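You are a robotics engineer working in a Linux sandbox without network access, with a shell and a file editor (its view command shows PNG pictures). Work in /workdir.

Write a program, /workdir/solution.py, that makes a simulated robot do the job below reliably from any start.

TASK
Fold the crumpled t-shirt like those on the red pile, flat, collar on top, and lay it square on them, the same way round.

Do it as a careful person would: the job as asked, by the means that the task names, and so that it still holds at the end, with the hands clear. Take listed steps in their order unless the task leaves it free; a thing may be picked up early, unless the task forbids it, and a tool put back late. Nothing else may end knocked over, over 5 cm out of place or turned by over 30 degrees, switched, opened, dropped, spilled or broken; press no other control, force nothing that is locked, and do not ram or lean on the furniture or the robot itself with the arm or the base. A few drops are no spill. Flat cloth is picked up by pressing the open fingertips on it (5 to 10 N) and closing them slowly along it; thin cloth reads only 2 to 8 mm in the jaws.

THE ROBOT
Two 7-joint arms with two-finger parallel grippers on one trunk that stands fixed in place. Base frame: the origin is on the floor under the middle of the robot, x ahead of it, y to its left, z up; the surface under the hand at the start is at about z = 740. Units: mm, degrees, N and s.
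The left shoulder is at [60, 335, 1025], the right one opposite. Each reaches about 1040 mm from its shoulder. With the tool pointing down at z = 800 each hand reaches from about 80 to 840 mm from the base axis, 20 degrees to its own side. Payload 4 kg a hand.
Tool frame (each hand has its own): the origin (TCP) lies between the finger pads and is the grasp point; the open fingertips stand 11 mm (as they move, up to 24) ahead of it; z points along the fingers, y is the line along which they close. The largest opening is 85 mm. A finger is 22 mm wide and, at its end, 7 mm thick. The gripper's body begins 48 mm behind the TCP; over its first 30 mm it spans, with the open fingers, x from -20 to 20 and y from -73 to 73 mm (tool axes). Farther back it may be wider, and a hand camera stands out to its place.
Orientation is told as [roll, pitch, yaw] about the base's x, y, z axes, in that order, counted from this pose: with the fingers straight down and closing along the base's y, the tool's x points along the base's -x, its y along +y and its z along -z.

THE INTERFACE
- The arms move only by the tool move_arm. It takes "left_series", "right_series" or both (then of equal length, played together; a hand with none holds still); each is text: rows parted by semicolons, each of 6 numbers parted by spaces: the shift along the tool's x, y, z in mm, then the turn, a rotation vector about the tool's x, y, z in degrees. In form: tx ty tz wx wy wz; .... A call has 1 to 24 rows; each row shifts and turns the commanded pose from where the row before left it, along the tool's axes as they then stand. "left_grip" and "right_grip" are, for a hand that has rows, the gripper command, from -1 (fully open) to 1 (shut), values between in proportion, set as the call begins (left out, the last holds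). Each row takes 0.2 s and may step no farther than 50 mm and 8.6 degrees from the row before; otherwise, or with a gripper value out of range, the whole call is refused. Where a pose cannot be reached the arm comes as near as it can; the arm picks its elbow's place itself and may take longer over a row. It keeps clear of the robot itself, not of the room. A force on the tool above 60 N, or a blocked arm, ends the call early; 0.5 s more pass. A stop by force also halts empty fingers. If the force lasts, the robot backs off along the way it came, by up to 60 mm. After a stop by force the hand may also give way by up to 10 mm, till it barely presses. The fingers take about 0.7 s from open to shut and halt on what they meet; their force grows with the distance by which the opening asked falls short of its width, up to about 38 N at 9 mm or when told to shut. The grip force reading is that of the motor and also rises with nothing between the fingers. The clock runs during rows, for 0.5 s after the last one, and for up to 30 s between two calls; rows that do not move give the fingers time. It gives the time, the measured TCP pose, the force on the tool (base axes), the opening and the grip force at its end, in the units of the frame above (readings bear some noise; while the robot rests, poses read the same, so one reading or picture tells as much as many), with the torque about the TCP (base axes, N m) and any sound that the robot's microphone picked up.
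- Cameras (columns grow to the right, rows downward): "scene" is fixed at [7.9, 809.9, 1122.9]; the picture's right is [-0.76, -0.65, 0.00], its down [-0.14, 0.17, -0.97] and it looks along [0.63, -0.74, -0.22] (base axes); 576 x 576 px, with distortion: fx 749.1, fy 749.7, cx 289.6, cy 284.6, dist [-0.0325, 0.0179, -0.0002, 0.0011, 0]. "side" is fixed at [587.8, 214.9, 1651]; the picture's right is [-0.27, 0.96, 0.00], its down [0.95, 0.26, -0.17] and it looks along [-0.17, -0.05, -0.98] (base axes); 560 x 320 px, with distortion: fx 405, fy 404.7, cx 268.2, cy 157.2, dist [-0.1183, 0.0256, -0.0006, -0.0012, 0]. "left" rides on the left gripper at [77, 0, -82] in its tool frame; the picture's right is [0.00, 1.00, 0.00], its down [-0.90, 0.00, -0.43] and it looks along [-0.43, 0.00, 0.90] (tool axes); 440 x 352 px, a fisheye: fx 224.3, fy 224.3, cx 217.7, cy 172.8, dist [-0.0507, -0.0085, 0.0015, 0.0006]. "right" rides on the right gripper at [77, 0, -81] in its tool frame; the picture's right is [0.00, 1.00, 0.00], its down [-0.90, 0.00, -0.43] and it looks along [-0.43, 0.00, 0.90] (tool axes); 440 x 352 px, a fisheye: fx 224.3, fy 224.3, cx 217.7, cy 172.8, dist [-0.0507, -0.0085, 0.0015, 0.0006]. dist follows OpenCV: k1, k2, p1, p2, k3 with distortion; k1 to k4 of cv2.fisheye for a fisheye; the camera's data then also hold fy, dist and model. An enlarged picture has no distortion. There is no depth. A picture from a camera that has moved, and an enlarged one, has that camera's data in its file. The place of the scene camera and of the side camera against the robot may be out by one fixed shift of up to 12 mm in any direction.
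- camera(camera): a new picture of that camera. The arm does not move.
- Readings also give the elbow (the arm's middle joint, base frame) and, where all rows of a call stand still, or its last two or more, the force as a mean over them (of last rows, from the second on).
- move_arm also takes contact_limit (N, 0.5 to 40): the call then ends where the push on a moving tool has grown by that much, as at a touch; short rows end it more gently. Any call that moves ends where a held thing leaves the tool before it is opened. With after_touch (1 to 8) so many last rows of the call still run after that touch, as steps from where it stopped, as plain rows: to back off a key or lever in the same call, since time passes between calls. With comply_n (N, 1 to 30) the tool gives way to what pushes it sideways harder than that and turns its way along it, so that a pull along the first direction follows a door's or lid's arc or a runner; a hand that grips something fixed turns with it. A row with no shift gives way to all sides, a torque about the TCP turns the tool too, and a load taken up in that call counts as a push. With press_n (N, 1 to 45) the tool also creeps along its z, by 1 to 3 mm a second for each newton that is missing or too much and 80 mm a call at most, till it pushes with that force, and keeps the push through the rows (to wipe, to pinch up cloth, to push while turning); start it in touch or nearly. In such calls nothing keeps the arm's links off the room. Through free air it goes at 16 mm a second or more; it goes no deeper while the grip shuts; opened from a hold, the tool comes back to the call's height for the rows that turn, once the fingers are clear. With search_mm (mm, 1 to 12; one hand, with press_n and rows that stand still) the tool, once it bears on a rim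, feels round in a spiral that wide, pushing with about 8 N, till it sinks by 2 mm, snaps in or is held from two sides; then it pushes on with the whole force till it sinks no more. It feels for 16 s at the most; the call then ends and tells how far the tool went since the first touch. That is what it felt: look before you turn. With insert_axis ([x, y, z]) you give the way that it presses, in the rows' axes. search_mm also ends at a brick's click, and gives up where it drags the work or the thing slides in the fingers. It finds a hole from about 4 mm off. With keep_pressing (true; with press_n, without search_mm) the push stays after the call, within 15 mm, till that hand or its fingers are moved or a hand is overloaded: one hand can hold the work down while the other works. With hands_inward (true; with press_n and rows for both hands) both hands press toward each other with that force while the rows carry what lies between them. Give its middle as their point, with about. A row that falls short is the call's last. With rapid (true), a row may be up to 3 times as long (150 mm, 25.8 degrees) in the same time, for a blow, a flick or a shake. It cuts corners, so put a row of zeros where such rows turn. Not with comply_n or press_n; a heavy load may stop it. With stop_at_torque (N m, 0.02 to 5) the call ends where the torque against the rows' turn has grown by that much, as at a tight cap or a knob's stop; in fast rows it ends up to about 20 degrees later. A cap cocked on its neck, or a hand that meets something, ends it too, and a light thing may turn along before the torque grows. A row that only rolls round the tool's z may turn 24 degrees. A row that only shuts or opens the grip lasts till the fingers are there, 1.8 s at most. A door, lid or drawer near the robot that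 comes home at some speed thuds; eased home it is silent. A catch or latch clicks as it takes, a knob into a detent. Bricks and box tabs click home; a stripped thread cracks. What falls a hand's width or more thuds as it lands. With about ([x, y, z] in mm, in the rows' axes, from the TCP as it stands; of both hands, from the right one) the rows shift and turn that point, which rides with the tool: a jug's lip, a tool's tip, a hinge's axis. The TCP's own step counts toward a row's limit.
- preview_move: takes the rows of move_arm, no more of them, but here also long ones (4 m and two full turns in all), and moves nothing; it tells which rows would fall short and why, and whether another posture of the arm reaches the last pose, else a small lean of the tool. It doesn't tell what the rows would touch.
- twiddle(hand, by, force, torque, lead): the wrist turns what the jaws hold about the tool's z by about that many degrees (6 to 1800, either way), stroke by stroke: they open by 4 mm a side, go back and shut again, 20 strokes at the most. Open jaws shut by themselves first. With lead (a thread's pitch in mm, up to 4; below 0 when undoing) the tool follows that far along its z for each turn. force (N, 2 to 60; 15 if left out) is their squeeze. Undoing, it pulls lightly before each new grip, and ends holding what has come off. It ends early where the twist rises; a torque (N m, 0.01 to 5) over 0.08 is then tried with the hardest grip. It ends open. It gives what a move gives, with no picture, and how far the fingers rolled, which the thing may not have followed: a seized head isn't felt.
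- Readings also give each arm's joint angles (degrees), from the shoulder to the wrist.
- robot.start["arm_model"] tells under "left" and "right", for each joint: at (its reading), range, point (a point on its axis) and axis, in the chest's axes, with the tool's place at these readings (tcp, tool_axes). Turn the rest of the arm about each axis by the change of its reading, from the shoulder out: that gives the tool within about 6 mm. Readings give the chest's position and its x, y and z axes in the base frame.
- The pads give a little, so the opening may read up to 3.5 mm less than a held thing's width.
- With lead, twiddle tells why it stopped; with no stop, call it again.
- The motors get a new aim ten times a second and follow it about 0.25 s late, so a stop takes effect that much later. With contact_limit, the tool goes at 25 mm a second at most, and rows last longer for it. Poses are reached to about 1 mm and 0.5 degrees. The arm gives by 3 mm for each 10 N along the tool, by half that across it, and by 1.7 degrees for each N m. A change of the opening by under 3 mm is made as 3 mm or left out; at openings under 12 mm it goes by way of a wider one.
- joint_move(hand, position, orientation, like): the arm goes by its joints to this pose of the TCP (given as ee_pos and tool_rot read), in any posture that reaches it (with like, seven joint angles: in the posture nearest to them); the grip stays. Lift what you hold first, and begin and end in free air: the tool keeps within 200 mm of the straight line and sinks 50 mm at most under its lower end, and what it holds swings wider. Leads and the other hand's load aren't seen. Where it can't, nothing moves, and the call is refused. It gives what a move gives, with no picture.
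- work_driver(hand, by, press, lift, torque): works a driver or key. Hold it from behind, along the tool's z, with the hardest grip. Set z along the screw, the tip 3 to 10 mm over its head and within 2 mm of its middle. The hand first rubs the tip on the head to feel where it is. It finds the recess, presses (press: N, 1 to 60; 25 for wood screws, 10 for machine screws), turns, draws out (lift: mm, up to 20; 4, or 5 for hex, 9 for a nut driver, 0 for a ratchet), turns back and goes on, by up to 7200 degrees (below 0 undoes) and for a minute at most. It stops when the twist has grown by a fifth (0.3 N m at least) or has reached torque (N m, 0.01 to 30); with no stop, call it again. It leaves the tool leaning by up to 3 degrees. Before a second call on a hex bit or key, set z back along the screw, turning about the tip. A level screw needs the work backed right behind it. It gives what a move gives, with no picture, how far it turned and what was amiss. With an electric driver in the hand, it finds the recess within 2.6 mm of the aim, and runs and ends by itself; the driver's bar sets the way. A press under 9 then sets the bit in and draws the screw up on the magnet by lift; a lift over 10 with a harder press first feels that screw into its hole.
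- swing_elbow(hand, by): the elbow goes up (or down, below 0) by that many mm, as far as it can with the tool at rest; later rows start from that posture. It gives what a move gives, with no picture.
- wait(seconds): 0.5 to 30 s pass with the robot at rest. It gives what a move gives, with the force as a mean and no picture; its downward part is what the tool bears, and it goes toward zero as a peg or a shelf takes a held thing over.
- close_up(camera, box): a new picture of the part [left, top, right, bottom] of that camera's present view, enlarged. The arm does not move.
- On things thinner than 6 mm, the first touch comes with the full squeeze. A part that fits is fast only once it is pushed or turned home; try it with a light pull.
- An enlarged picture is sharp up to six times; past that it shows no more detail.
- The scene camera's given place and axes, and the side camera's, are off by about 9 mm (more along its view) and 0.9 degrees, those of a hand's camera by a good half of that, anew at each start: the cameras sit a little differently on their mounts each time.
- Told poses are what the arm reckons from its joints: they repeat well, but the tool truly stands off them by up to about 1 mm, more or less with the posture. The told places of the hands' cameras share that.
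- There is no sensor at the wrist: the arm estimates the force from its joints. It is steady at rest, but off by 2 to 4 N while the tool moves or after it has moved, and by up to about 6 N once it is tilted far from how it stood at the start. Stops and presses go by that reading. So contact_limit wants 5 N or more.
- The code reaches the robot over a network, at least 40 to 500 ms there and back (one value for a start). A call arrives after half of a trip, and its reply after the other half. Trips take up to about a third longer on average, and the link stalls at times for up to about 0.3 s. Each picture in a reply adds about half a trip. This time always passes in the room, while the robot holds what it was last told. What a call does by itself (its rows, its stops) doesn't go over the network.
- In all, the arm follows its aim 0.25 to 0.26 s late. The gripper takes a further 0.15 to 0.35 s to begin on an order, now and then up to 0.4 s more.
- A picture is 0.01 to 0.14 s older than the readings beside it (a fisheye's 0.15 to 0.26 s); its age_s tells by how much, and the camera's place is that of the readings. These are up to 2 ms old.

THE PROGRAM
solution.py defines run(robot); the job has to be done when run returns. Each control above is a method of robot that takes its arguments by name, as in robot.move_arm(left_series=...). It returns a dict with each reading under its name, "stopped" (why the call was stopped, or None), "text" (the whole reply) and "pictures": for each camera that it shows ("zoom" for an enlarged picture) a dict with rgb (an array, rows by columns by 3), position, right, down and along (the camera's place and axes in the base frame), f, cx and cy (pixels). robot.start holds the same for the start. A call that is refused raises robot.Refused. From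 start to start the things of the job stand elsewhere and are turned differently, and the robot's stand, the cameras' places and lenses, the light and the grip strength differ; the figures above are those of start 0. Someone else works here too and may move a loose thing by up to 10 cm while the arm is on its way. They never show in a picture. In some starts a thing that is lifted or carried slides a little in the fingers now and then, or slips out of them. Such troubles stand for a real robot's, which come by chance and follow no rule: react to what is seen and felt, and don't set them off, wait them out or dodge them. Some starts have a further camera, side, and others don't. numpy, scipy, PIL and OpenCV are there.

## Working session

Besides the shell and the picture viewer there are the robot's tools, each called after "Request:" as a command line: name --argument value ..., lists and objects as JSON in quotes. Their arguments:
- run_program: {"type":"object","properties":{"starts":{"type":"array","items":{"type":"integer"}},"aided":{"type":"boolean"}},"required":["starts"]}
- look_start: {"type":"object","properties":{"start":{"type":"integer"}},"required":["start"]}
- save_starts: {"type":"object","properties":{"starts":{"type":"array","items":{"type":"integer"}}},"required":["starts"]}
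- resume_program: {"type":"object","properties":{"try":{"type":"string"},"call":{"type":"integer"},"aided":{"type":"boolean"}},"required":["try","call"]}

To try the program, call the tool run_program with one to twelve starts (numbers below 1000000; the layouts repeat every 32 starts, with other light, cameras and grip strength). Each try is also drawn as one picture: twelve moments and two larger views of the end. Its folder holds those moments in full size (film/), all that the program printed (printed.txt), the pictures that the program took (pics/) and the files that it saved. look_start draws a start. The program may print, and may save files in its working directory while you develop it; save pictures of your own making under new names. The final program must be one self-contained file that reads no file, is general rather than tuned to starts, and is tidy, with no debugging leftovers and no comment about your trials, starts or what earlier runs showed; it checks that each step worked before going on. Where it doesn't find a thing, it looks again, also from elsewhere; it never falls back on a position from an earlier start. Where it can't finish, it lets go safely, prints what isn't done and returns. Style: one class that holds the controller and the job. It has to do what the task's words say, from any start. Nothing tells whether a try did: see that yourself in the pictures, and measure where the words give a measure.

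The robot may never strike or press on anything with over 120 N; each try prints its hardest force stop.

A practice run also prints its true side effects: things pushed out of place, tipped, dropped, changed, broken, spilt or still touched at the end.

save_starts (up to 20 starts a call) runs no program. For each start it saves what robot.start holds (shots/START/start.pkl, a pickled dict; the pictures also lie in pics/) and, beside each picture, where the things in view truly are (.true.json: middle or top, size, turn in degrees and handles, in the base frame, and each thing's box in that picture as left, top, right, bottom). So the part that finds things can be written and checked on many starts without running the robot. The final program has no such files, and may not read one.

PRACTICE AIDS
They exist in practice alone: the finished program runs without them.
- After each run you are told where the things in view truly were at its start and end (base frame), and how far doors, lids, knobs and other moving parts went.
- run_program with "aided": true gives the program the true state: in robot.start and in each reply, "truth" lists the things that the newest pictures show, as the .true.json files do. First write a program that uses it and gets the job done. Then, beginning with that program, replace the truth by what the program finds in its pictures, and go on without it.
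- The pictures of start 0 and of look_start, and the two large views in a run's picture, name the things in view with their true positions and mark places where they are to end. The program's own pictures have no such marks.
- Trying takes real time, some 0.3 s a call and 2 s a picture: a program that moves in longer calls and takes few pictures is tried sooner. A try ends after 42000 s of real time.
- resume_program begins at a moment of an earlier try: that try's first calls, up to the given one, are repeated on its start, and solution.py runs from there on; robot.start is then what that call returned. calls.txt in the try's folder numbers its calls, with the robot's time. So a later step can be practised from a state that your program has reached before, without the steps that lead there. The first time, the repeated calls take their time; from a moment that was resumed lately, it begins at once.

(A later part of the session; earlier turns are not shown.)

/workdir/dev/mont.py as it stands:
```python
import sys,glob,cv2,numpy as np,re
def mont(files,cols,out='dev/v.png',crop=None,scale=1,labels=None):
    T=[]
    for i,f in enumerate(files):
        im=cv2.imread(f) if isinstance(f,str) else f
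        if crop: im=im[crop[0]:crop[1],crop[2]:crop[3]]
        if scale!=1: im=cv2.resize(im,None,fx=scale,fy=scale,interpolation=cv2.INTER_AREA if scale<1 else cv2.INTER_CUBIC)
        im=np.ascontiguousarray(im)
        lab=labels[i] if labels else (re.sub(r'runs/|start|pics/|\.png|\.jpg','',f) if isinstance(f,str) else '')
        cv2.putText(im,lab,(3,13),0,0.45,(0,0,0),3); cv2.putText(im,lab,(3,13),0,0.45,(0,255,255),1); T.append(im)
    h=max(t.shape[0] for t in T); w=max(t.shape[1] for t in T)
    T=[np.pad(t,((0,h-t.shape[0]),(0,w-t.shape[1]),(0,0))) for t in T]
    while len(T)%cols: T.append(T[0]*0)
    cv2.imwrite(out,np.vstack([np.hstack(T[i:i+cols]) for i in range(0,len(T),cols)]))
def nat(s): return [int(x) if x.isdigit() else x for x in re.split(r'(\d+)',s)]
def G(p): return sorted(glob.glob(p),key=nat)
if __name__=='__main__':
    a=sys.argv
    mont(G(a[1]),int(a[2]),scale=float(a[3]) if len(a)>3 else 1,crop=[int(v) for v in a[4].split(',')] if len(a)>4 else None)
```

```bash
cd /workdir; cat dev/src/d_job.py
```

```text
    # Laying the shirt out. A lay ends with the hands at a frame's origin, moving along its
    # heading, with the cloth behind them.

    def crowding(self, frames, body, fringe):
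        """How badly cloth lies in each frame: its body and its fringe, over an edge or by the pile."""
        total = 0
        for points, margin, scale in ((body, 22, 9), (fringe, 8, 35)):
            points = place(frames[:, None], points)
            for free in (self.table_margin(points), self.pile_distance(points) - 25):
                total = total + (np.maximum(margin - free, 0).max(-1) / scale) ** 2
        return total

    def frames_for(self, body, fringe, then):
        """The frames that have room for the cloth, and what each costs, the next steps included."""
        (near, right), (_, left) = self.edges
        frames = np.stack(np.meshgrid(np.arange(near + 24, 900, 20), np.arange(max(right, -700), min(left, 700), 15),
                                      np.arange(-180, 180, 10)), -1).reshape(-1, 3)
        frames = frames[self.table_margin(place(frames[:, None], body[::3])).min(-1) > -10]
        cost = self.crowding(frames, np.vstack([body, (body[::2] + body.mean(0)) / 2, body.mean(0)]), fringe)
        frames, cost = frames[cost < cost.min() + 40], cost[cost < cost.min() + 40]
        return frames, cost + then(frames)

    def plan_lay(self, pinches, span, hang, room, give, flips=(False,), check=lambda frame: 0):
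        """Chooses where to lay the cloth, and with which hands; returns the frame and the plan.

        pinches holds one pinch or two, the latter with the cloth on the left of the line from
        the second to the first. room holds the frames that come into question and their costs;
        check gives a closer estimate of what the next steps cost.
        """
        frames, cost = room
        stations = np.array([(0, hang + 55, hang + 28), (0, 62, 52), (0, 12, 5), (0, 0, 70)], float)
        landing = place(frames[:, None], list(itertools.product(np.linspace(-span / 2, span / 2, 7), (0, 35, 70))))
        cost = cost + 1000 * (self.pile_distance(landing).min(-1) < 32)
        cost = cost + sum(40 * alike(frames, frame) for frame in self.shunned)
        options = []
        for order, flip in itertools.product(itertools.permutations(HANDS, len(pinches)), flips):
            across = np.array([1, -1]) * (-span if flip else span) / 2
            grasp = {hand: pinch[hand] for hand, pinch in zip(order, pinches) if hand in pinch}
            tips = {hand: raised(frames, stations + [x, 0, 0]) for hand, x in zip(order, across)}
            if not grasp:
                continue
            turn = np.zeros(len(frames))
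            if len(order) == 2:
                turn = (wrap(heading(tips["left"][:, 0] - tips["right"][:, 0]) - 90)
                        - wrap(heading(grasp["left"] - grasp["right"]) - 90))
            start = effort({hand: np.array([[*grasp[hand][:2], 0]]) for hand in order},
                           {hand: grasp[hand][2] for hand in order})
            total = cost + effort(tips)[:, :3].sum(-1) + 2 * start + (turn / 60) ** 2 + flip
            for _ in range(6):
                k = total.argmin()
                options.append((total[k], cost[k], frames[k], (grasp, {hand: tips[hand][k] for hand in order}, turn[k])))
                total = np.where(alike(frames, frames[k]), np.inf, total)
        plans = []
        for _, own, frame, way in sorted(options, key=lambda option: option[0])[:8]:
            plan, total, left = self.best_plan(self.lay_tracks(*way), give)
            later = check(frame) if left <= MOST_STRAIN else 0
            plans.append((left > MOST_STRAIN or own > 1000, own + total / 2 + 4 * left ** 2 + later, frame, plan))
            if left < 1.6 and later < 12:
                break
        impossible, _, frame, plan = min(plans, key=lambda entry: entry[:2])
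        self.last_lay = frame
        if impossible:
            raise OutOfReach("the arms can't lay the shirt out")
        return frame, plan

    def lay_tracks(self, grasp, tips, turn):
        """The hands' poses from these pinches through these places, turning by so many degrees."""
        start, (*goal, high) = np.mean(list(grasp.values()), 0)[:2], np.mean(list(tips.values()), 0)[0]
        inward = self.shirt_place - start
        inward *= min(1, 55 / max(length(inward), 1))
        centre, high = 0.6 * (start + inward) + 0.4 * np.array(goal), high - 10
        if self.pile_distance(np.linspace(start + inward, goal, 12)).min() < 70:
            centre, high = start + inward, high + 60
        floor = self.pile_top - TABLE + 4 if self.pile_distance(start) < 0 and len(grasp) == 1 else 0
        tracks = {}
        for hand, stations in tips.items():
            spot, yaw = grasp[hand][:2], grasp[hand][2]
            midway = centre + length(spot - start) * unit(heading(spot - start) + 0.6 * turn)
            track = [(*spot, floor + 90, yaw), (*spot, floor - 0.5, yaw), (*(spot + inward - 0.04 * (spot - start)), floor + 110, yaw),
                     (*midway, high, yaw + 0.6 * turn), *[(*s, yaw + turn) for s in stations]]
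            tracks[hand] = np.c_[track, np.zeros((len(track), 2))] + [0, 0, TABLE, 0, 0, 0]
        return tracks

    def spanned(self, plan, span, part):
        """A part of a plan with the hands no farther apart than this."""
        tracks = {hand: poses[part].copy() for hand, poses in plan.items()}
        apart = tracks["left"][:, :2] - tracks["right"][:, :2]
        for hand, poses in tracks.items():
            poses[:, :2] -= SIDE[hand] * apart / 2 * np.maximum(1 - span / length(apart), 0)[:, None]
        return self.eased(tracks, LOOSE_GIVE[part])[0]

    iron = True

    def hang_and_lay(self, frame, plan, smooth=False):
        """Lifts the cloth with both hands, pulls it just taut between them and lays it out."""
        apart = length(plan["left"][:, :2] - plan["right"][:, :2])
        span = min(0.95 * apart[1], apart[4])
        self.pinch(plan, 32)
        self.move(self.spanned(plan, span, slice(2, 5)), step=49)
        taut = self.move({hand: poses[4:5] for hand, poses in plan.items()}, contact_limit=6)
        span = max(span, length(self.pose("left")[:2] - self.pose("right")[:2]) - (18 if taut else 4))
        if smooth and self.iron:
            self.smooth_down(self.spanned(plan, span, slice(4, None)), unit(frame[2]))
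        else:
            self.lay_down(self.spanned(plan, span, slice(4, None)), 49, 32)
        self.held, self.shirt_place = place(frame, mirrored([(span / 2, 12)])), place(frame, (0, 170))

    def pinchable(self, shirt):
        """The part of the shirt's mask where fingers have the table under them and room."""
        return shirt & (self.table_margin(VIEW_POINTS) > 8) & (self.pile_distance(VIEW_POINTS) > 22)

    def draw_out(self, pinch, in_hand=False):
        """Hangs the shirt from one pinch and lays it as a strip, whose far end is one of its corners."""
        def then(frames):
            return 2 * shared_effort(frames, [(0, 20, 150), (0, 420, 150)]).min(0)

        body = resample(mirrored([(20, -10), (70, 200), (70, 440)]), 70)
        room = self.frames_for(body, mirrored([(110, 330), (60, 520)]), then)
        frame, plan = self.plan_lay([pinch], 0, 475, room, LOOSE_GIVE)
        if not in_hand:
            self.pinch(plan, 32)
        self.lay_down({hand: poses[4 if in_hand else 2:] for hand, poses in plan.items()}, 49, 32)
        self.held, self.shirt_place = place(frame, [(1, 0), (-1, 0)]), place(frame, (0, 230))

    def take_back(self):
        """Draws the shirt off the pile."""
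        self.shirt_place = place(self.pile, (0, 80))
        self.draw_out({hand: np.r_[self.shirt_place, self.bearing(hand, self.shirt_place)] for hand in HANDS})

    def spread(self, shirt, tips):
        """Hangs the shirt from two tips and lays it out."""
        def then(frames):
            return 2 * shared_effort(frames, mirrored([(130, 310, 0)]), 0).min(0) + (frames[:, 2] / 45) ** 2

        pinches = [find_pinch(self.pinchable(shirt), tip) for tip in tips]
        if within(np.r_[tips[0], heading(tips[0] - tips[1]) - 90], self.shirt_place)[1] < 0:
            pinches.reverse()
        body = resample(mirrored([(235, -5), (160, 60), (150, 345)]), 70)
        room = self.frames_for(body, mirrored([(255, 0), (200, 150), (150, 400)]), then)
        self.hang_and_lay(*self.plan_lay(pinches, 450, 335, room, LOOSE_GIVE, flips=(False, True)))

    def fold_effort(self, frames):
        """A quick estimate of how hard a shirt that lies flat in each of these frames is to fold."""
        total = (shared_effort(frames, mirrored([(58, 225, 0)]), 90) + shared_effort(frames, mirrored([(58, 85, 200)]))).min(0)
        for side in (1, -1):
            total += (2 * shared_effort(frames, [(side * 100, down, 0) for down in (44, 410)], 0)
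                      + shared_effort(frames, [(-side * 70, down, 180) for down in (44, 410)])).min(0)
        return total + (wrap(frames[:, 2]) / 60) ** 2

    def fold_cost(self, frame):
        """What it costs to fold a shirt that lies flat in this frame, and the greatest strain in it."""
        plans = [self.plan_tuck(frame, side, 84, 175) for side in (1, -1)] + [self.plan_half(frame)]
        return sum(plan[1] for plan in plans), max(plan[2] for plan in plans)

    def lay_flat(self, shirt, tips, by_hem):
        """Hangs the shirt from its hem or its shoulders and lays it, the same side up, where it can be folded.

        tips holds the shirt's left corner and its right one. Returns the frame meant for the shirt.
        """
        sign, held, span, hang = (-1, SHIRT_LENGTH - 7, 297, 415) if by_hem else (1, 70, 324, 350)

        def collar(frames):
            return np.append(place(frames, (0, -sign * held)), frames[..., 2:] + 180 * by_hem, -1)

        pinches = [find_pinch(self.pinchable(shirt), tip, heading(tips[0] - tips[1])) for tip in tips[::sign]]
        body, sleeves = resample(tucked(OUTLINE, 160, 160), 60), mirrored(HALF_OUTLINE[5:8])
        room = self.frames_for(sign * (body - [0, held]), sign * (sleeves - [0, held]),
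                               lambda frames: self.fold_effort(collar(frames)))
        frame, plan = self.plan_lay(pinches, span, hang, room, NEAT_GIVE, check=lambda frame: self.fold_cost(collar(frame))[0])
        self.hang_and_lay(frame, plan, smooth=True)
        return collar(frame)

    def nearest_tips(self, shirt, points):
        edge = contour(self.pinchable(shirt))
        return edge[length(edge[:, None] - points).argmin(0)]

    def turn_over(self, shirt, frame):
        """Hangs the flat shirt from one side and lays it with its other face up; returns the frame meant for it."""
        choices = []
        for side in (1, -1):
            ends = (np.array([SLEEVE_TIP, HALF_OUTLINE[-1]]) * [side, 1])[::-side]
            tips = self.nearest_tips(shirt, place(frame, ends))
            cost = shared_effort(frame[None], np.c_[ends, [100, 100]]).min() + length(tips - place(frame, ends)).sum() / 40
            choices.append((cost, tips))
        pinches = [find_pinch(self.pinchable(shirt), tip) for tip in min(choices, key=lambda choice: choice[0])[1]]
        first, second = (pinch["left"][:2] for pinch in pinches)
        held = np.r_[(first + second) / 2, heading(first - second) - 90]

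        def laid(points):
            return within(held, place(frame, points)) * [-1, 1] + [0, 12]

        def then(frames):
            left, right = np.swapaxes(raised(frames, np.c_[laid([(-130, 415), (130, 415)]), [0, 0]]), 0, 1)
            up = heading(left - right) - 90
            return 2 * effort({"left": left, "right": right}, dict.fromkeys(HANDS, up)) + (wrap(up) / 50) ** 2

        room = self.frames_for(laid(resample(tucked(OUTLINE, 150, 150), 60)), laid(mirrored(HALF_OUTLINE[6:8])), then)
        goal, plan = self.plan_lay(pinches, length(first - second) + 10, 405, room, LOOSE_GIVE, flips=(True,))
        self.hang_and_lay(goal, plan)
        collar, hem = place(goal, laid([(0, 0), (0, SHIRT_LENGTH)]))
        return np.r_[collar, heading(collar - hem)]
```

```bash
cd /workdir; cat dev/src/b_see.py
```

```text
# The shirt, in a frame at its collar

HALF_OUTLINE = np.array([(0, 12), (25, 10), (51, 0), (75, 15), (130, 41), (185, 69), (243, 104),
                         (196, 180), (160, 178), (157, 435)], float)
OUTLINE = mirrored(HALF_OUTLINE)
HALF_BODY, SHIRT_LENGTH = HALF_OUTLINE[-1]
SHOULDER_SEAM, SLEEVE_TIP, PRINT_MIDDLE = np.array([165.0, 59.0]), HALF_OUTLINE[6], np.array([0.0, 124.0])


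def tucked(points, left, right, hem=SHIRT_LENGTH):
    """Outline points as they lie once all that is beyond these lines is folded away."""
    x = np.clip(points[:, 0], -right, left)
    top = np.interp(np.abs(x), *HALF_OUTLINE[:7].T)
    return np.stack([x, np.clip(points[:, 1], top, hem)], -1)


def packet_outline(width, depth):
    """The outline of a folded shirt."""
    shoulder = (width / 2, np.interp(width / 2, *HALF_OUTLINE[:7].T))
    return mirrored([*HALF_OUTLINE[:4], shoulder, (width / 2, depth - 6), (width / 2 - 6, depth)])


# Pictures. Top views have GRID millimetres a pixel, x up and y to the left, from this corner.

GRID, CORNER, VIEW_SHAPE = 2.0, np.array([1100.0, 1100.0]), (500, 1050)


def to_table(cells):
    return CORNER - GRID * np.asarray(cells, float)


def to_cells(points):
    return (CORNER - np.asarray(points, float)) / GRID


VIEW_POINTS = to_table(np.moveaxis(np.indices(VIEW_SHAPE), 0, -1))


def project(picture, points):
    """Pixels of points in the base frame; those out of sight get negative ones."""
    d = points - np.asarray(picture["position"])
    x, y, z = (d @ np.asarray(picture[axis]) for axis in ("right", "down", "along"))
    if picture.get("model") == "fisheye":
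        radius = np.hypot(x, y) + 1e-9
        angle = np.arctan2(radius, z)
        scale = angle * np.polyval([*picture["dist"][::-1], 1], angle ** 2) / radius
        hidden = angle > 1.3
    else:
        scale, hidden = 1 / np.maximum(z, 1e-6), z <= 0
    pixels = np.stack([x * scale * picture["f"] + picture["cx"],
                       y * scale * picture.get("fy", picture["f"]) + picture["cy"]], -1)
    pixels[hidden] = -1e4
    return pixels


def top_view(picture, height):
    """The picture as it falls on a level plane; black where it shows nothing."""
    pixels = project(picture, np.dstack([VIEW_POINTS, np.full(VIEW_SHAPE, height)])).astype(np.float32)
    return cv2.remap(np.ascontiguousarray(picture["rgb"]), pixels[..., 0], pixels[..., 1], cv2.INTER_LINEAR)


def regions(mask, least):
    """The connected parts of a mask that cover so many square millimetres, the largest first."""
    labels, count = ndimage.label(mask)
    sizes = np.bincount(labels.ravel(), minlength=count + 1)[1:] * GRID ** 2
    return [labels == k + 1 for k in np.argsort(-sizes) if sizes[k] >= least]


def area(mask):
    return mask.sum() * GRID ** 2


def middle(mask):
    return VIEW_POINTS[mask].mean(0)


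def filled(polygon):
    mask = np.zeros(VIEW_SHAPE, np.uint8)
    cv2.fillPoly(mask, [np.round(to_cells(polygon)[:, ::-1] * 16).astype(np.int32)], 1, shift=4)
    return mask > 0


def grown(mask, by):
    return cv2.distanceTransform((~mask).astype(np.uint8), cv2.DIST_L2, 5) <= by / GRID


def contour(mask):
    """The outer edge of a mask's largest part, anticlockwise, in steps of 4 mm."""
    found = cv2.findContours(mask.astype(np.uint8), cv2.RETR_EXTERNAL, cv2.CHAIN_APPROX_NONE)[0]
    points = to_table(max(found, key=cv2.contourArea)[:, 0, ::-1])
    points = ndimage.gaussian_filter1d(points, 1, axis=0, mode="wrap")
    return resample(points if cv2.contourArea(points.astype(np.float32), True) > 0 else points[::-1], 4)


def edge_distance(mask):
    """A function that gives the distance of table points from the mask's edge, negative inside."""
    inside = mask.astype(np.uint8)
    field = cv2.distanceTransform(1 - inside, cv2.DIST_L2, 5) - cv2.distanceTransform(inside, cv2.DIST_L2, 5)
    field = GRID * (field - np.sign(field) / 2)
    return lambda points: ndimage.map_coordinates(field, np.moveaxis(to_cells(points), -1, 0), order=1, mode="nearest")


def red_mask(image):
    r, g, b = np.moveaxis(cv2.GaussianBlur(image.astype(np.float32), (0, 0), 0.8), -1, 0)
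    return (r > 1.55 * g + 5) & (r > 1.4 * b + 5)


def cloth_and_print(view):
    """Where a top view shows cloth, and where the white print on it."""
    red = red_mask(view)
    holes = ndimage.binary_fill_holes(red) & ~red
    for gap in regions(holes, 5000):
        holes &= ~gap
    bright = view[..., 1] > (1.7 * np.median(view[..., 1][red]) if red.any() else 0)
    return red | holes, holes & bright


def find_edge(views, inside, axis, sign, span):
    """The coordinate at which the table ends, going from a point on it along one base axis.

    span is the range of the other coordinate over which the edge is looked for.
    """
    first, last = np.sort((CORNER[1 - axis] - np.array(span)) / GRID).astype(int)
    steps = []
    for view in views:
        shade = np.log(cv2.GaussianBlur(view.astype(np.float32), (0, 0), 1.5) + 8)
        step = np.abs(np.roll(shade, 4, axis) - np.roll(shade, -4, axis)).max(-1)
        steps.append(np.where(grown(red_mask(view), 40) | grown(view.max(-1) == 0, 16), 0, step))
    profile = np.percentile(np.moveaxis(np.max(steps, 0), axis, 0)[:, max(first, 0):last], 30, axis=1)
    cells = np.arange(int(to_cells(inside)[axis]), 4 if sign > 0 else len(profile) - 5, -sign)
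    found = np.flatnonzero(profile[cells] > 0.06)
    cells = cells[found[0]:found[0] + 9] if len(found) else cells[-1:]
    return CORNER[axis] - GRID * cells[profile[cells].argmax()]


def mount_errors(sightings):
    """How each hand's camera truly sits, from views of one point.

    A sighting is a hand, its tool's axes, its camera's told place and a point on the line of
    sight. Returns a shift and a turn for each hand, the point, and the largest misfit.
    """
    spread = np.array([3, 3, 3, 0.3, 0.3, 0.3])

    def misfit(p):
        errors = []
        for hand, axes, position, seen in sightings:
            mount = p[3:].reshape(2, 6)[HANDS.index(hand)] * spread
            ray = Rotation.from_rotvec(axes @ mount[3:], degrees=True).apply(seen - position)
            errors += list(np.cross(p[:3] - position - axes @ mount[:3], ray / length(ray)))
        return np.r_[errors, p[3:]]

    fit = optimize.least_squares(misfit, np.r_[sightings[0][3], np.zeros(12)])
    return dict(zip(HANDS, fit.x[3:].reshape(2, 6) * spread)), fit.x[:3], np.abs(fit.fun[:-12]).max()


def robust_fit(misfit, start, leeway):
    """Fits a frame and further lengths, these within a leeway, heeding outliers less and less."""
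    room = np.r_[[np.inf] * 3, [leeway] * (len(start) - 3)]
    bounds = start - room, start + room
    for scale in (12, 3):
        start = optimize.least_squares(misfit, start, bounds=bounds, loss="cauchy", f_scale=scale,
                                       x_scale=[1, 1, 0.3] + [1] * (len(start) - 3)).x
    return start


def fit_packet(mask, centre, headings):
    """Frame, width and depth of the folded shirt round that place, and the fit's mean error."""
    distance, size = edge_distance(mask), np.array([180.0, 220.0])
    points = resample(packet_outline(*size), 6)

    def misfit(p):
        return np.r_[distance(place(p[:3], points * p[3:] / size)), 0.3 * (p[3:] - size)]

    fits = [robust_fit(misfit, np.r_[centre + size[1] / 2 * unit(a), a, size], 80) for a in headings]
    return min(((p[:3], p[3:], np.minimum(np.abs(misfit(p)), 8).mean()) for p in fits), key=lambda fit: fit[2])


def find_pile(view, near=None):
    """The best fit of a folded shirt round any print in the view (or near a place), or None."""
    cloth, white = cloth_and_print(view)
    prints = [middle(part & white) for part in regions(grown(white, 12), 3000)]
    fits = [fit_packet(cloth, centre, range(0, 360, 45)) for centre in prints
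            if near is None or length(centre - near) < 170]
    return min((fit for fit in fits if fit[2] < 4), key=lambda fit: fit[2], default=None)


def fit_outline(mask, frame, lines, visible):
    """Fits the shirt's outline to the mask; lines holds the fold line of each tucked side.

    Returns the frame, the shirt's length, the lines, and the errors along the visible part of the body.
    """
    distance, points = edge_distance(mask), resample(OUTLINE, 8)
    start = np.r_[frame, SHIRT_LENGTH - 10, list(lines.values())]

    def outline(p):
        limit = {1: 999, -1: 999, **dict(zip(lines, p[4:]))}
        return tucked(points + (points[:, 1:] > 400) * [0, 20], limit[1], limit[-1], p[3])

    def misfit(p):
        return np.r_[distance(place(p[:3], outline(p))) * weight, 0.1 * (p - start)[3:]]

    weight = visible(place(frame, outline(start))) * np.where(np.abs(outline(start)[:, 0]) > HALF_BODY + 8, 0.4, 1)
    p = robust_fit(misfit, start, 45)
    return p[:3], p[3], dict(zip(lines, p[4:])), np.abs(misfit(p))[:len(points)][weight == 1]


def corners(edge):
    """The indices of a contour's outward corners, and by how many degrees it turns at each point."""
    turn = wrap(heading(np.roll(edge, -9, 0) - edge) - heading(edge - np.roll(edge, 9, 0)))
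    return np.flatnonzero((turn > 45) & (turn == ndimage.maximum_filter1d(turn, 15, mode="wrap"))), turn


def find_hem(mask, frame=None):
    """The hem's corners, the shirt's left one first, if it lies stretched out (about as in that frame); else None."""
    edge, distance = contour(mask), edge_distance(mask)
    best, found = 1.0, None
    for i, j in itertools.permutations(corners(edge)[0], 2):
        width, up = length(edge[j] - edge[i]), heading(edge[j] - edge[i]) + 90
        if 250 < width < 340 and (j - i) % len(edge) * 4 < 1.25 * width and (frame is None or abs(wrap(up - frame[2])) < 45):
            bow = distance(np.linspace(edge[i], edge[j], 24)[2:-2])
            sides = [edge[(i - 32) % len(edge)] - edge[(i - 8) % len(edge)],
                     edge[(j + 32) % len(edge)] - edge[(j + 8) % len(edge)]]
            slant = np.abs(wrap(heading(np.array(sides)) - up)).max()
            score = max(bow.max() / 18, -bow.min() / 22, slant / 22, abs(width - 2 * HALF_BODY) / 64)
            if score < best:
                best, found = score, edge[[i, j]]
    return found


def find_pinch(mask, tip, yaw=None):
    """For each hand, place and yaw of the pinch nearest to a tip that has both fingertips on the cloth.

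    A given yaw is preferred as long as the arm can follow it.
    """
    offsets = np.stack(np.meshgrid(*[np.arange(-90, 91, 3)] * 2, (yaw or 0) + np.arange(0, 180, 15)), -1).reshape(-1, 3)
    frames = offsets + np.r_[tip, 0]
    fingers = place(frames[:, None], mirrored([(19, -8), (19, 8)]))
    cost = length(offsets[:, :2]) + 2 * np.maximum(edge_distance(mask)(fingers) + 4, 0).sum(-1)
    if yaw is not None:
        cost += 14 * np.abs(unit(frames[:, 2] - yaw)[:, 1])
    places = np.c_[frames[:, :2], np.zeros(len(frames))]
    return {hand: frames[(cost + np.minimum(3 * effort({hand: places}, {hand: frames[:, 2]}), 35)).argmin()]
            for hand in HANDS}
```

```bash
cd /workdir; cat dev/src/y_dev.py; cat dev/exp.py; cat dev/mk.sh; cat dev/fake.py; cat dev/sm.sh; cat dev/ed.py; ls dev
```

```text
import time,os,re,builtins,pickle,traceback,sys
np.set_printoptions(suppress=True,precision=1,linewidth=200)
def log(*a):
    with open('log.txt','a') as f: builtins.print(*a,file=f)
KEEP=('mounts','edges','pile','pile_size','pile_top','shirt_place','calls','held','shirt_length')
class Dev(ShirtFolder):
    limit=9000; again=False
    def __init__(s,robot):
        super().__init__(robot); s.t0=time.time(); s.n=0; s.calls=0; s.view=None; s.finals=0; s.known={}
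        m=re.search(r'start(\d+)',os.getcwd()); s.id=int(m.group(1)) if m else -1
    def vary(s): pass
    def par(s): return f'iron{int(s.iron)} t{s.taper} h{s.half_opening} o{s.stack_opening} s{s.stack_style}'
    def fold_in_half(s,strip):
        frame,depth,r=super().fold_in_half(strip); log('  * PACKET',s.n,frame,round(depth),{k[-10:]:round(float(v),2) for k,v in r.items()},'in strip',within(strip,frame[:2]),s.par())
        return frame,depth,({} if s.again and max(r.values())<2.2 else r)
    def flaws(s,cloth,white,frame,size):
        log('  * size',size,'print',within(frame,middle(white))); return super().flaws(cloth,white,frame,size)
    def inspect(s):
        r=super().inspect(); s.shots=[s.last[1]]; t=s.truth(); s.finals+=1
        log('  * FINAL',s.finals,{k[-10:]:round(float(v),2) for k,v in r.items()},'pile',s.pile,s.pile_size,round(s.pile_top),'par',s.par())
        s.view=top_view(s.shots[0],s.pile_top+15); s.c=s.pile_middle; s.n+=1
        cv2.polylines(s.view,[to_cells(place(s.pile,packet_outline(*s.pile_size)))[:,::-1].round().astype(np.int32)],True,(0,255,0)); s.save(); s.view=None
        hand='left' if s.pile_middle[1]>0 else 'right'
        try:
            for turn in (SIDE[hand]*-80,):
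                d=s.bearing(hand,s.pile_middle)+turn
                s.travel({hand:np.r_[s.pile_middle-230*unit(d),TABLE+160,d+180,-42,0]},rest=2); w=s.picture(hand)
                q=project(w,np.c_[s.pile_middle+170*unit(np.arange(0,360,30)),np.tile([TABLE,TABLE+90],6)]); b=np.r_[np.clip(q.min(0),0,(440,352)),np.clip(q.max(0),0,(440,352))]
                s.shots.append(s.picture(hand,[int(v) for v in b]))
                s.rise([hand]); s.move({hand:[s.pose(hand)+[0,0,150,0,0,0]]})
        except Trouble as e: log('side view',e)
        s.park()
        pickle.dump({k:getattr(s,k) for k in KEEP+('shots',)}|{'truth':t,'r':r},open(f'final{s.finals}.pkl','wb'))
        s.vary()
        if s.again and time.time()-s.t0>s.limit-2600: log('ABORT done'); raise SystemExit
        return {'again':2} if s.again else r
    def fitted(s,shirt,frame,lines):
        r=super().fitted(shirt,frame,lines); log(f'  * fit {r[0]} { {k:round(float(v)) for k,v in r[2].items()} } len {r[1]:.0f} body {np.percentile(r[3],[50,70,90,100])} print {area(s.white):.0f}',within(r[0],middle(s.white)) if s.white.any() else ''); return r
    def recover(s,trouble): log(f'  * trouble {trouble}'); return super().recover(trouble)
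    def call(s,control,**kw):
        r=super().call(control,**kw); s.calls+=1; l=s.state
        if control in('camera','close_up'): return r
        if control=='preview_move':
            if 'fall short' in r['text']: log('      preview',r['text'][:250])
            return r
        if time.time()-s.t0>s.limit: log('ABORT time'); raise SystemExit
        st=[f.name for f in traceback.extract_stack()[:-1] if f.filename==traceback.extract_stack()[-1].filename and f.name not in('run','work','move','<genexpr>')]
        n=max([v.count(';')+1 for k,v in kw.items() if k.endswith('series')]+[0])
        log(f"[{time.time()-s.t0:5.0f}] #{s.calls} t={l['t']:.1f} {'>'.join(st[-3:])} {n}r {(l['stopped'] or '')[:90]}",*[f"{h[0].upper()}{s.pose(h).round().astype(int).tolist()} F{l[h+'_ft_force']} w{l[h+'_width']} q{np.round(l[h+'_joint angles']).astype(int).tolist()}".replace(', ',',') for h in HANDS if h+'_series' in kw or kw.get('hand')==h])
        for ln in r['text'].split('\n'):
            if not re.match(r'(t:|left_|right_|chest|left joints|right joints|stop)',ln): log('      !',ln[:200])
        return r
    def truth(s):
        t=s.state.get('truth')
        if t is None: return None
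        if isinstance(t,dict): t=t['things']
        out=None
        for x in t:
            if 'lies_open' in x: log('   truth',{k:v for k,v in x.items() if k not in('name','box')}); out=x
            elif 'yaw' in x:
                k=x['centre'][2]>760; v=np.r_[x['centre'][:2],x['yaw']]
                if k not in s.known or np.abs(v-s.known[k]).max()>2: log('  * PILE',k,v,'was',s.known.get(k)); s.known[k]=v
        return out
    def see_shirt(s,height=3):
        shirt,white=super().see_shirt(height); s.white=white; t=s.truth(); s.n+=1
        s.view=top_view(s.seen[1],743); s.c=middle(shirt) if shirt.any() else s.pile_middle; s.save()
        pickle.dump({k:getattr(s,k) for k in KEEP}|{'pic':s.seen[1],'truth':t},open(f's{s.n:02d}.pkl','wb'))
        log(f'  * SEE {s.n} at call {s.calls} area {area(shirt):.0f} print {area(white):.0f}'); return shirt,white
    def save(s):
        c=to_cells(s.c).astype(int)+200
        cv2.imwrite(f'c{s.n:02d}.png',np.pad(s.view,((200,200),(200,200),(0,0)))[c[0]-160:c[0]+160,c[1]-160:c[1]+160,::-1])
    def pinch(s,plan,opening,thickness=0):
        fr=[(f.f_code.co_name,f.f_locals) for f,_ in traceback.walk_stack(sys._getframe())]
        op=[('hem' if v['by_hem'] else 'shoulders') if n=='lay_flat' else 'tuck' if n=='fold_sides' else n for n,v in fr if n in('take_back','draw_out','spread','lay_flat','turn_over','fold_sides','fold_in_half')]
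        op=op[-1].replace('fold_in_','') if op else 'stack'; log('  * OP',op,s.last_lay,s.par())
        if s.view is not None:
            for h,p in plan.items():
                a,b=(tuple(int(v) for v in to_cells(p[1][:2]+k*opening/2*unit(p[1][3]+90))[::-1]) for k in(1,-1))
                cv2.line(s.view,a,b,(0,255,0) if h=='left' else (0,160,255),2)
            c=to_cells(s.c).astype(int); cv2.putText(s.view,op,(int(c[1])-145,int(c[0])+152),0,0.6,(0,0,255),2); s.save()
        super().pinch(plan,opening,thickness)
    def best_plan(s,tracks,give,drift=LOOSE_DRIFT):
        r=super().best_plan(tracks,give,drift); log(f'      plan {list(tracks)} {r[1]:.1f} {r[2]:.1f}'); return r
    def look(s,*a,**k):
        s.last=super().look(*a,**k)
        if a[1]==320: s.seen=s.last
        return s.last
def guarded(f):
    def run(robot):
        try: f(robot)
        except (Exception,SystemExit): log(traceback.format_exc())
    return run
class Exp(Dev):
    limit=9000; again=True
    def vary(s):
        k=s.id+s.finals
        s.iron=s.id%4!=1; s.taper=(4,0,8)[k%3]; s.stack_style=k%2; s.stack_opening=(55,55,42,42)[k%4]
@guarded
def run(robot):
    e=Exp(robot); e.vary(); log(e.work())
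cd /workdir; cat dev/src/*.py ${1:-dev/exp.py} > solution.py; python3 -m py_compile solution.py; date
from st import *
class FakeRobot:
    class Refused(Exception): pass
    def __init__(s):
        s.p={'left':np.array([430,620,1044.]),'right':np.array([430,-620,1044.])}; s.a={h:np.diag([-1.,1,-1]) for h in HANDS}; s.w={h:85. for h in HANDS}; s.start=s.read(); s.rows=0
    def read(s):
        r={'t':0,'stopped':None,'text':''}
        for h in HANDS:
            r[h+'_ee_pos']=s.p[h].copy(); r[h+'_tool_rot']=Rotation.from_matrix(s.a[h]*[-1,1,-1]).as_euler('xyz',degrees=True); r[h+'_width']=s.w[h]; r[h+'_ft_force']=np.zeros(3)
            r[h+'_joint angles']=[-SIDE[h]*heading(s.p[h][:2]-SHOULDER[h][:2])]+[0]*6
        return r
    def move_arm(s,**k):
        for h in HANDS:
            if h+'_series' in k:
                R=np.array([[float(v) for v in r.split()] for r in k[h+'_series'].split(';')]); m=3 if k.get('rapid') else 1
                assert len(R)<=24 and length(R[:,:3]).max()<=50*m and length(R[:,3:]).max()<=8.6*m,R
                for r in R: s.p[h]=s.p[h]+s.a[h]@r[:3]; s.a[h]=s.a[h]@Rotation.from_rotvec(r[3:],degrees=True).as_matrix()
                if h+'_grip' in k: s.w[h]=max(3,(1-k[h+'_grip'])*42.5)
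        return s.read()
    def preview_move(s,**k): return {'text':''}
    def wait(s,**k): return s.read()
    def joint_move(s,hand,position,orientation,like):
        s.p[hand]=np.array(position); s.a[hand]=Rotation.from_euler('xyz',orientation,degrees=True).as_matrix()*[-1,1,-1]; return s.read()
class Done(BaseException): pass
class Off(ShirtFolder):
    res=[]; ops=[]
    def setup(s,d,n):
        st=pickle.load(open(f'{d}/s{n:02d}.pkl','rb')); s.pic=st.pop('pic'); vars(s).update(st); s.seen=0; s.res=[]; s.ops=[]; return s
    def see_shirt(s,height=3):
        s.seen+=1
        if s.seen>1: raise Done
        return s.loose_cloth(s.pic)
    def pinch(s,plan,opening,thickness=0):
        s.ops.append(([('hem' if f.f_locals['by_hem'] else 'shoulders') if f.f_code.co_name=='lay_flat' else f.f_code.co_name for f,_ in traceback.walk_stack(sys._getframe()) if f.f_code.co_name in('take_back','draw_out','spread','lay_flat','turn_over','fold')][-1],plan)); super().pinch(plan,opening)
    def best_plan(s,t,g,d=LOOSE_DRIFT):
        r=super().best_plan(t,g,d); s.res.append(f"{r[1]:.0f}/{r[2]:.1f}"); return r
    def recover(s,t): print('   trouble',t); return super().recover(t)
if __name__=='__main__':
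    for d in G(sys.argv[1]):
        for n in range(1,len(G(d+'/s*.pkl'))+1):
            b=Off(FakeRobot()).setup(d,n); t0=time.time()
            if b.loose_cloth(b.pic)[0] is None or area(b.loose_cloth(b.pic)[0])<25000: continue
            if n>1 and b.held is None: b.held=b.shirt_place+np.array([[150,200],[150,-200]])
            try: r=b.open_out()
            except Done: r=None
            op,plan=b.ops[-1] if b.ops else ('FLAT',{})
            print(d[5:],n,op,r if r is not None else b.last_lay,*b.res[-5:],f'{time.time()-t0:.1f}s',[int(wrap(p[1,3]-heading(plan['left'][1,:2]-plan['right'][1,:2]),180)) for p in plan.values()] if op in('hem','shoulders') else '')
cd /workdir; for d in $(ls -dv runs/$1_start*); do echo "== ${d##*_}: $(grep -E '^\[' $d/log.txt | tail -1 | cut -c1-20) $(grep -E '\* OP|\* trouble|^ABORT|\* FINAL|Error|PILE.*was \[' $d/log.txt | sed -E 's/  \* OP (\w+).*/\1/; s/  \* trouble (.{0,70}).*/[!\1]/; s/.*FINAL.*/FINAL/; s/.*PILE.*/{PILE}/; s/draw_out/strip/; s/spread/sp/; s/shoulders/sh/; s/turn_over/turn/' | tr '\n' ' ')"; done
def sub(f,a,b,n=1):
    p='/workdir/dev/src/'+f.removesuffix('.py')+'.py'; s=open(p).read(); assert s.count(a)>=1,(f,a); assert n is None or s.count(a)==n,(f,a,s.count(a)); open(p,'w').write(s.replace(a,b))
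def cut(f,a,z,b):
    p='/workdir/dev/src/'+f.removesuffix('.py')+'.py'; s=open(p).read(); i=s.index(a); j=s.index(z,i+1) if z else len(s); open(p,'w').write(s[:i]+b+s[j:])
E.pkl
af.py
base0.py
base1.py
ch.py
ed.py
exp.py
exp011.py
exp012.py
exp013.py
exp015.py
fake.py
fin.py
geo.py
kin.py
lab.py
labbase.py
lay.py
layouts.pkl
lg.py
lib.py
lr.sh
mk.sh
mkl.sh
mont.py
ov0.png
ov1.png
ov2.png
ov2.py
ov3.png
overview.py
seq.py
show.sh
sl.py
sm.sh
smoke.py
solution020.py
src
src016
src019
src020
src026
src_old
st.py
t.py
t2.py
tab.png
tk.py
v.png
v1.png
v2.png
zs.py
```

```bash
cd /workdir; sh dev/sm.sh 026; grep -h "truth" runs/026_start25/log.txt | tail -4 | cut -c1-600
```

```text
== start0: [ 8987] #393 t=1130. strip sp sp sp hem sh hem sh tuck tuck half stack FINAL take_back sp sp sp hem sh tuck tuck half ABORT time 
== start3: [ 8915] #427 t=1059. strip sp sp sp sp strip sp sp hem turn sh hem tuck tuck half [!its size is off, a part sticks out] strip sp hem tuck tuck half stack [!the arms would fall short] strip sp ABORT time 
== start9: [ 8926] #362 t=1047. strip sp sp [!the cloth slipped from the fingers] sp sp turn turn hem tuck tuck half stack [!the arms would fall short] strip sp sp [!the cloth slipped from the fingers] strip sp sp sp sp ABORT time 
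== start15: [ 8996] #383 t=1036. strip sp sp sp turn [!the arms would fall short] turn [!the arms would fall short] turn hem turn sh [!the arms would fall short] [!the arms can't lay the shirt out] sh [!the left hand fell short] strip sp sp sp sp strip sp turn [!the arms can't lay the shirt out] [!the arms can't lay the shirt out] [!the arms can't lay the shirt out] strip sp ABORT time 
== start24: [ 8971] #379 t=947.8 strip sp sp sp sp turn sp hem sh tuck tuck half stack FINAL take_back sp sp sp sp turn hem ABORT time 
== start25: [ 6470] #256 t=764.6 strip sp sp sp hem turn hem sh hem tuck tuck half stack FINAL ABORT done 
== start26: [ 7145] #277 t=739.8 strip sp sp sp sp strip sp sp hem turn tuck tuck half stack FINAL ABORT done 
== start27: [ 8484] #386 t=1064. strip sp sp hem sh hem tuck tuck half stack FINAL take_back hem sp turn hem sh tuck tuck half stack FINAL ABORT done 
== start28: [ 8962] #396 t=1023. strip sp sp sp turn turn hem tuck tuck half stack FINAL take_back sp hem sh hem sh tuck tuck half stack ABORT time 
== start29: [ 8882] #376 t=1062. strip sp hem sp turn hem sh hem tuck tuck half stack FINAL take_back sp sp sp sp strip sp sp ABORT time 
== start30: [ 8959] #357 t=1046. strip sp sp sp sp strip sp sp hem turn hem sp turn hem turn hem turn sp sp ABORT time 
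== start31: [ 6448] #246 t=565.9 strip sp sp hem sp turn hem sh tuck tuck half stack FINAL ABORT done 
   truth {'centre': [456.0, 293.0, 746.0], 'corners': [[198.0, 285.0, 748.0], [340.0, 77.0, 742.0], [678.0, 284.0, 746.0], [497.0, 500.0, 755.0]], 'top_z': 767.0, 'own_corners': [[198.0, 285.0, 748.0], [312.0, 113.0, 741.0], [539.0, 385.0, 741.0], [461.0, 468.0, 741.0]], 'lies_open': 0.71, 'neck': [640.0, 362.0, 743.0]}
   truth {'centre': [455.0, 293.0, 748.0], 'corners': [[215.0, 255.0, 750.0], [309.0, 112.0, 746.0], [663.0, 315.0, 742.0], [574.0, 461.0, 750.0]], 'top_z': 766.0, 'own_corners': [[239.0, 205.0, 742.0], [290.0, 144.0, 741.0], [520.0, 415.0, 741.0], [578.0, 294.0, 745.0]], 'lies_open': 0.5, 'neck': [626.0, 388.0, 742.0]}
   truth {'centre': [405.0, 270.0, 754.0], 'corners': [[287.0, 279.0, 768.0], [372.0, 146.0, 760.0], [550.0, 246.0, 750.0], [445.0, 403.0, 756.0]], 'top_z': 787.0, 'own_corners': [[440.0, 376.0, 753.0], [502.0, 273.0, 744.0], [424.0, 336.0, 748.0], [475.0, 271.0, 758.0]], 'lies_open': 0.28, 'neck': [505.0, 324.0, 742.0]}
   truth {'centre': [454.0, -59.0, 796.0], 'corners': [[329.0, -52.0, 804.0], [415.0, -182.0, 785.0], [593.0, -84.0, 790.0], [479.0, 71.0, 794.0]], 'top_z': 821.0, 'own_corners': [[512.0, 32.0, 787.0], [549.0, -28.0, 796.0], [480.0, 11.0, 792.0], [517.0, -61.0, 807.0]], 'lies_open': 0.27, 'neck': [546.0, -4.0, 792.0]}
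```

```bash
cd /workdir; cat dev/seq.py; cat dev/ch.py; cat dev/st.py; cat dev/smoke.py; cat dev/fin.py; cat dev/t2.py | head -80
```

```text
import sys; sys.path.insert(0,'dev')
from mont import *
fs=[]; n=int(sys.argv[3]) if len(sys.argv)>3 else 0; C=int(sys.argv[4]) if len(sys.argv)>4 else 9
for s in sys.argv[2].split(','):
    f=G(f'runs/{sys.argv[1]}_start{s}/c*.png')[n:]; fs+=f+[np.zeros((320,320,3),np.uint8)]*(-len(f)%C)
mont(fs,C,scale=1800/C/300,crop=(10,320,10,310))
# chain: flat, tuck1, tuck2, packet, final
from tk import *
from fin import fview
import re
def pv(s,fr,h,half,mid,n=300,out=None):
    g=2*half/n; I=np.indices((n,n)); P=place(fr,np.dstack([half-g*I[1],mid-half+g*I[0]]))
    px=project(s['pic'],np.dstack([P,np.full((n,n),h)])).astype(np.float32); v=cv2.convertScaleAbs(cv2.remap(np.ascontiguousarray(s['pic']['rgb'][:,:,::-1]),px[...,0],px[...,1],cv2.INTER_CUBIC),alpha=1.25)
    q=lambda o:np.c_[(half-o[:,0])/g,(o[:,1]+half-mid)/g].round().astype(np.int32)
    if out is not None: cv2.polylines(v,[q(out)],True,(0,255,0),1,cv2.LINE_AA)
    t=s.get('truth')
    if t:
        for nm,p in zip('HHSSN',t['own_corners']+[t['neck']]):
            c=tuple(int(k) for k in q(within(fr,np.array([p[:2]])))[0]); cv2.circle(v,c,2,(0,255,255),-1); cv2.putText(v,nm,(c[0]+4,c[1]),0,0.4,(255,255,0),1)
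        cv2.putText(v,f"top {t['top_z']-740:.0f}",(5,n-8),0,0.5,(0,0,0),1)
    return v
def arr(l): return np.array(re.search(r'\[([^]]*)\]',l).group(1).split(),float)
def chains(pat):
    for d in G(pat):
        n=0; hist=[]; cur=None
        for l in open(d+'/log.txt'):
            if not l.startswith('  * '): continue
            if '* SEE' in l: n=int(l.split()[2])
            elif '* fit' in l: hist=[h for h in hist if h[0]!=n]+[(n,arr(l))]
            elif '* PACKET' in l:
                if cur: yield cur
                cur=dict(d=d,hist=hist[-3:],n=n,frame=arr(l),par=' '.join(l.split()[-5:]),final=None)
            elif '* FINAL' in l and cur: cur['final']=int(l.split()[2]); yield cur; cur=None
        if cur: yield cur
if __name__=='__main__':
    T=[];L=[];N=int(sys.argv[4]) if len(sys.argv)>4 else 300
    for c in list(chains(sys.argv[1]))[int(sys.argv[2]):int(sys.argv[3])]:
        ld=lambda n:pickle.load(open(f"{c['d']}/s{n:02d}.pkl",'rb')); nm=c['d'][14:]
        for n,fr in c['hist'][::2]: T.append(pv(ld(n),fr,745,250,215,N,tucked(OUTLINE,90,90))); L.append(f'{nm}/{n}')
        T.append(pv(ld(c['n']),c['frame'],755,160,110,N,packet_outline(184,224))); L.append(c['par'])
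        if c['final']:
            s=pickle.load(open(f"{c['d']}/final{c['final']}.pkl",'rb')); T.append(fview(s,s['shots'][0],797,160,320/N)[:N,:N]); im=s['shots'][-1]['rgb'][:,:,::-1]
            T.append(np.pad(cv2.resize(im,(int(N*1.5),int(N*1.5*im.shape[0]/im.shape[1]))),((0,N),(0,0),(0,0)))[:N,N//4:N//4+N])
        else: T+=[0*T[-1]]*2
        L+=['','']
    mont(T,5,labels=L)
from zs import *
class Rob: start={}; Refused=KeyError
def load(d,n):
    s=pickle.load(open(f'{d}/s{n:02d}.pkl','rb')); b=ShirtFolder(Rob); p=s.pop('pic'); vars(b).update(s); return b,p
def states(pat):
    for d in G(pat):
        T=steps(d)
        for n in range(1,len(T)+1):
            b,p=load(d,n); shirt,white=b.loose_cloth(p); yield d,n,b,p,shirt,white,T[n-1]
from fake import *
class T(Off):
    def see_shirt(s,height=3): return s.script.pop(0)
    def pinch(s,plan,opening,thickness=0): ShirtFolder.pinch(s,plan,opening,thickness)
b=T(FakeRobot()).setup('runs/020_start16',7); sh,wh=b.loose_cloth(b.pic)
def st(d,n,h=3): o=Off(FakeRobot()).setup(d,n); return o.loose_cloth(o.pic,h)
b.script=[st('runs/020_start16',n) for n in (6,7,8,9)]+[st('runs/025_start16',10,15)]; b.held=None
f=b.open_out(); print(f,b.shirt_length)
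f=b.fold_sides(f); print(f,b.shirt_length)
f,d,fl=b.fold_in_half(f); print(f,d,fl)
for b.stack_style in (0,1): b.fold(b.plan_stack(f,d),55)
b.robot.w['left']=3.; b.state=b.robot.read(); print(b.let_go(),b.shirt_place)
b.take_back()
from lib import *
def fview(s,p,h,half=170,g=0.85):
    k=int(2*half/g); I=np.indices((k,k)); fr=s['pile']; P=place(fr,np.dstack([half-g*I[1],s['pile_size'][1]/2-half+g*I[0]]))
    px=project(p,np.dstack([P,np.full((k,k),h)])).astype(np.float32); v=cv2.remap(np.ascontiguousarray(p['rgb'][:,:,::-1]),px[...,0],px[...,1],cv2.INTER_CUBIC)
    v=cv2.convertScaleAbs(v,alpha=1.3); o=packet_outline(*s['pile_size']); q=np.c_[(half-o[:,0])/g,(o[:,1]+half-s['pile_size'][1]/2)/g]
    cv2.polylines(v,[q.round().astype(np.int32)],True,(0,255,0),1,cv2.LINE_AA)
    t=s.get('truth')
    if t:
        for nm,p in zip(['H','H','S','S','N'],t['own_corners']+[t['neck']]):
            o=within(fr,np.array(p[:2])); q=(int((half-o[0])/g),int((o[1]+half-s['pile_size'][1]/2)/g)); cv2.circle(v,q,2,(0,255,255),-1); cv2.putText(v,f'{nm}{p[2]-782:.0f}',(q[0]+4,q[1]),0,0.4,(255,255,0),1)
        cv2.putText(v,f"top {t['top_z']-782:.0f}",(5,k-8),0,0.5,(0,0,0),1)
    return v
if __name__=='__main__':
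    T=[];L=[]; side=len(sys.argv)>4
    for f in G(sys.argv[1]+'/final*.pkl'):
        s=pickle.load(open(f,'rb')); L.append(f[5:-4].replace('start','').replace('final',''))
        T.append(cv2.resize(s['shots'][-1]['rgb'][:,:,::-1],(440,int(440*s['shots'][-1]['rgb'].shape[0]/s['shots'][-1]['rgb'].shape[1]))) if side else fview(s,s['shots'][0],s['pile_top']+15))
        if side: T[-1]=np.pad(T[-1],((0,400),(0,0),(0,0)))[:300]
    mont(T,int(sys.argv[2]),labels=L,scale=float(sys.argv[3]))
from ed import *
cut('e_job','    def fitted(','    def sharpest_tip','''    def fitted(self, shirt, frame, lines):
        """The shirt's frame, length and fold lines, and the errors along its body's outline."""
        def visible(points):
            return (self.table_margin(points) > 6) & (self.pile_distance(points) > 35)

        return fit_outline(shirt, frame, lines, visible)

    def fit_whole(self, shirt, white, hem, meant):
        """The frame of the shirt if it lies spread out (else None), and by how far it isn't flat with its print up."""
        guesses = [] if meant is None else [meant]
        if hem is not None:
            up = heading(hem[0] - hem[1]) - 90
            guesses.append(np.r_[hem.mean(0) + SHIRT_LENGTH * unit(up), up])
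        fits = [fit for fit in (self.fitted(shirt, guess, {}) for guess in guesses) if np.percentile(fit[3], 70) < 16]
        if not fits:
            return None, np.inf
        frame, self.shirt_length, _, errors = min(fits, key=lambda fit: fit[3].mean())
        aside = abs(within(frame, middle(white))[0]) if area(white) > 2000 else np.inf
        return frame, max(np.percentile(errors, 90), aside, (SHIRT_LENGTH - self.shirt_length) / 2)

''')
cut('e_job','    def open_out(','    def recover','''    def open_out(self):
        """Works on the shirt till it lies flat with its print up; returns its frame.

        Hung from any point, its lowest point is a corner. Hung from two corners in turn, it soon
        hangs from its sleeves, which frees the hem; hung from the hem, it frees the collar.
        """
        meant, steps, setbacks = None, [], 0
        while setbacks < 6:
            shirt, white = self.see_shirt()
            step, hem, frame = "take back", None, None
            if area(self.pinchable(shirt)) > 12000:
                hem = find_hem(shirt, meant)
                frame, misfit = self.fit_whole(shirt, white, hem, meant)
                flat_lays = steps.count("hem") + steps.count("shoulders")
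                if flat_lays and misfit < 8 + 2 * flat_lays:
                    if self.fold_cost(frame)[1] <= MOST_STRAIN:
                        return frame
                    self.shunned.append(self.last_lay)
                step = "draw out" if setbacks >= 3 or flat_lays >= 8 else self.next_step(steps, shirt, white, hem, frame)
            elif setbacks >= 2:
                raise OutOfTries("the shirt is out of sight or out of reach")
            steps = [] if step in ("take back", "draw out") else steps + [step]
            try:
                meant, setbacks = self.take_step(step, shirt, hem, meant if frame is None else frame, setbacks), 0
            except Trouble as trouble:
                setbacks += 1
                if self.recover(trouble):
                    meant, steps = None, []
        raise Trouble("the shirt couldn't be laid flat")

    def next_step(self, steps, shirt, white, hem, frame):
        """What to do with the shirt as it lies, after these steps since it was last drawn out."""
        if frame is not None and area(white) < 400:
            return "turn over"
        if hem is not None and steps[-1:] != ["hem"] and (frame is not None or len(steps) < 12):
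            return "hem"
        if frame is not None:
            return "shoulders"
        patience = 6 if area(shirt) > 72000 else 4
        return "spread" if self.held is not None and steps.count("spread") < patience else "draw out"

    def take_step(self, step, shirt, hem, frame, setbacks):
        """Handles the shirt, which lies about in that frame if one is known. Returns the frame meant for it, or None."""
        if step == "hem":
            return self.lay_flat(shirt, hem, by_hem=True)
        if step == "shoulders":
            return self.lay_flat(shirt, self.nearest_tips(shirt, place(frame, mirrored([SHOULDER_SEAM]))), by_hem=False)
        if step == "turn over":
            return self.turn_over(shirt, frame)
        if step == "spread":
            self.spread(shirt, self.far_tips(shirt) if frame is None else self.outer_tips(shirt, frame))
        elif step == "draw out":
            tip = (self.any_spot(shirt) if setbacks >= 2 else
                   self.sharpest_tip(shirt) if self.held is None else self.far_tips(shirt)[0])
            self.draw_out(find_pinch(self.pinchable(shirt), tip))
        else:
            self.take_back()
        return None
```

```bash
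cd /workdir; python3 dev/seq.py 026 15 0 7
```

```text
(no output)
```

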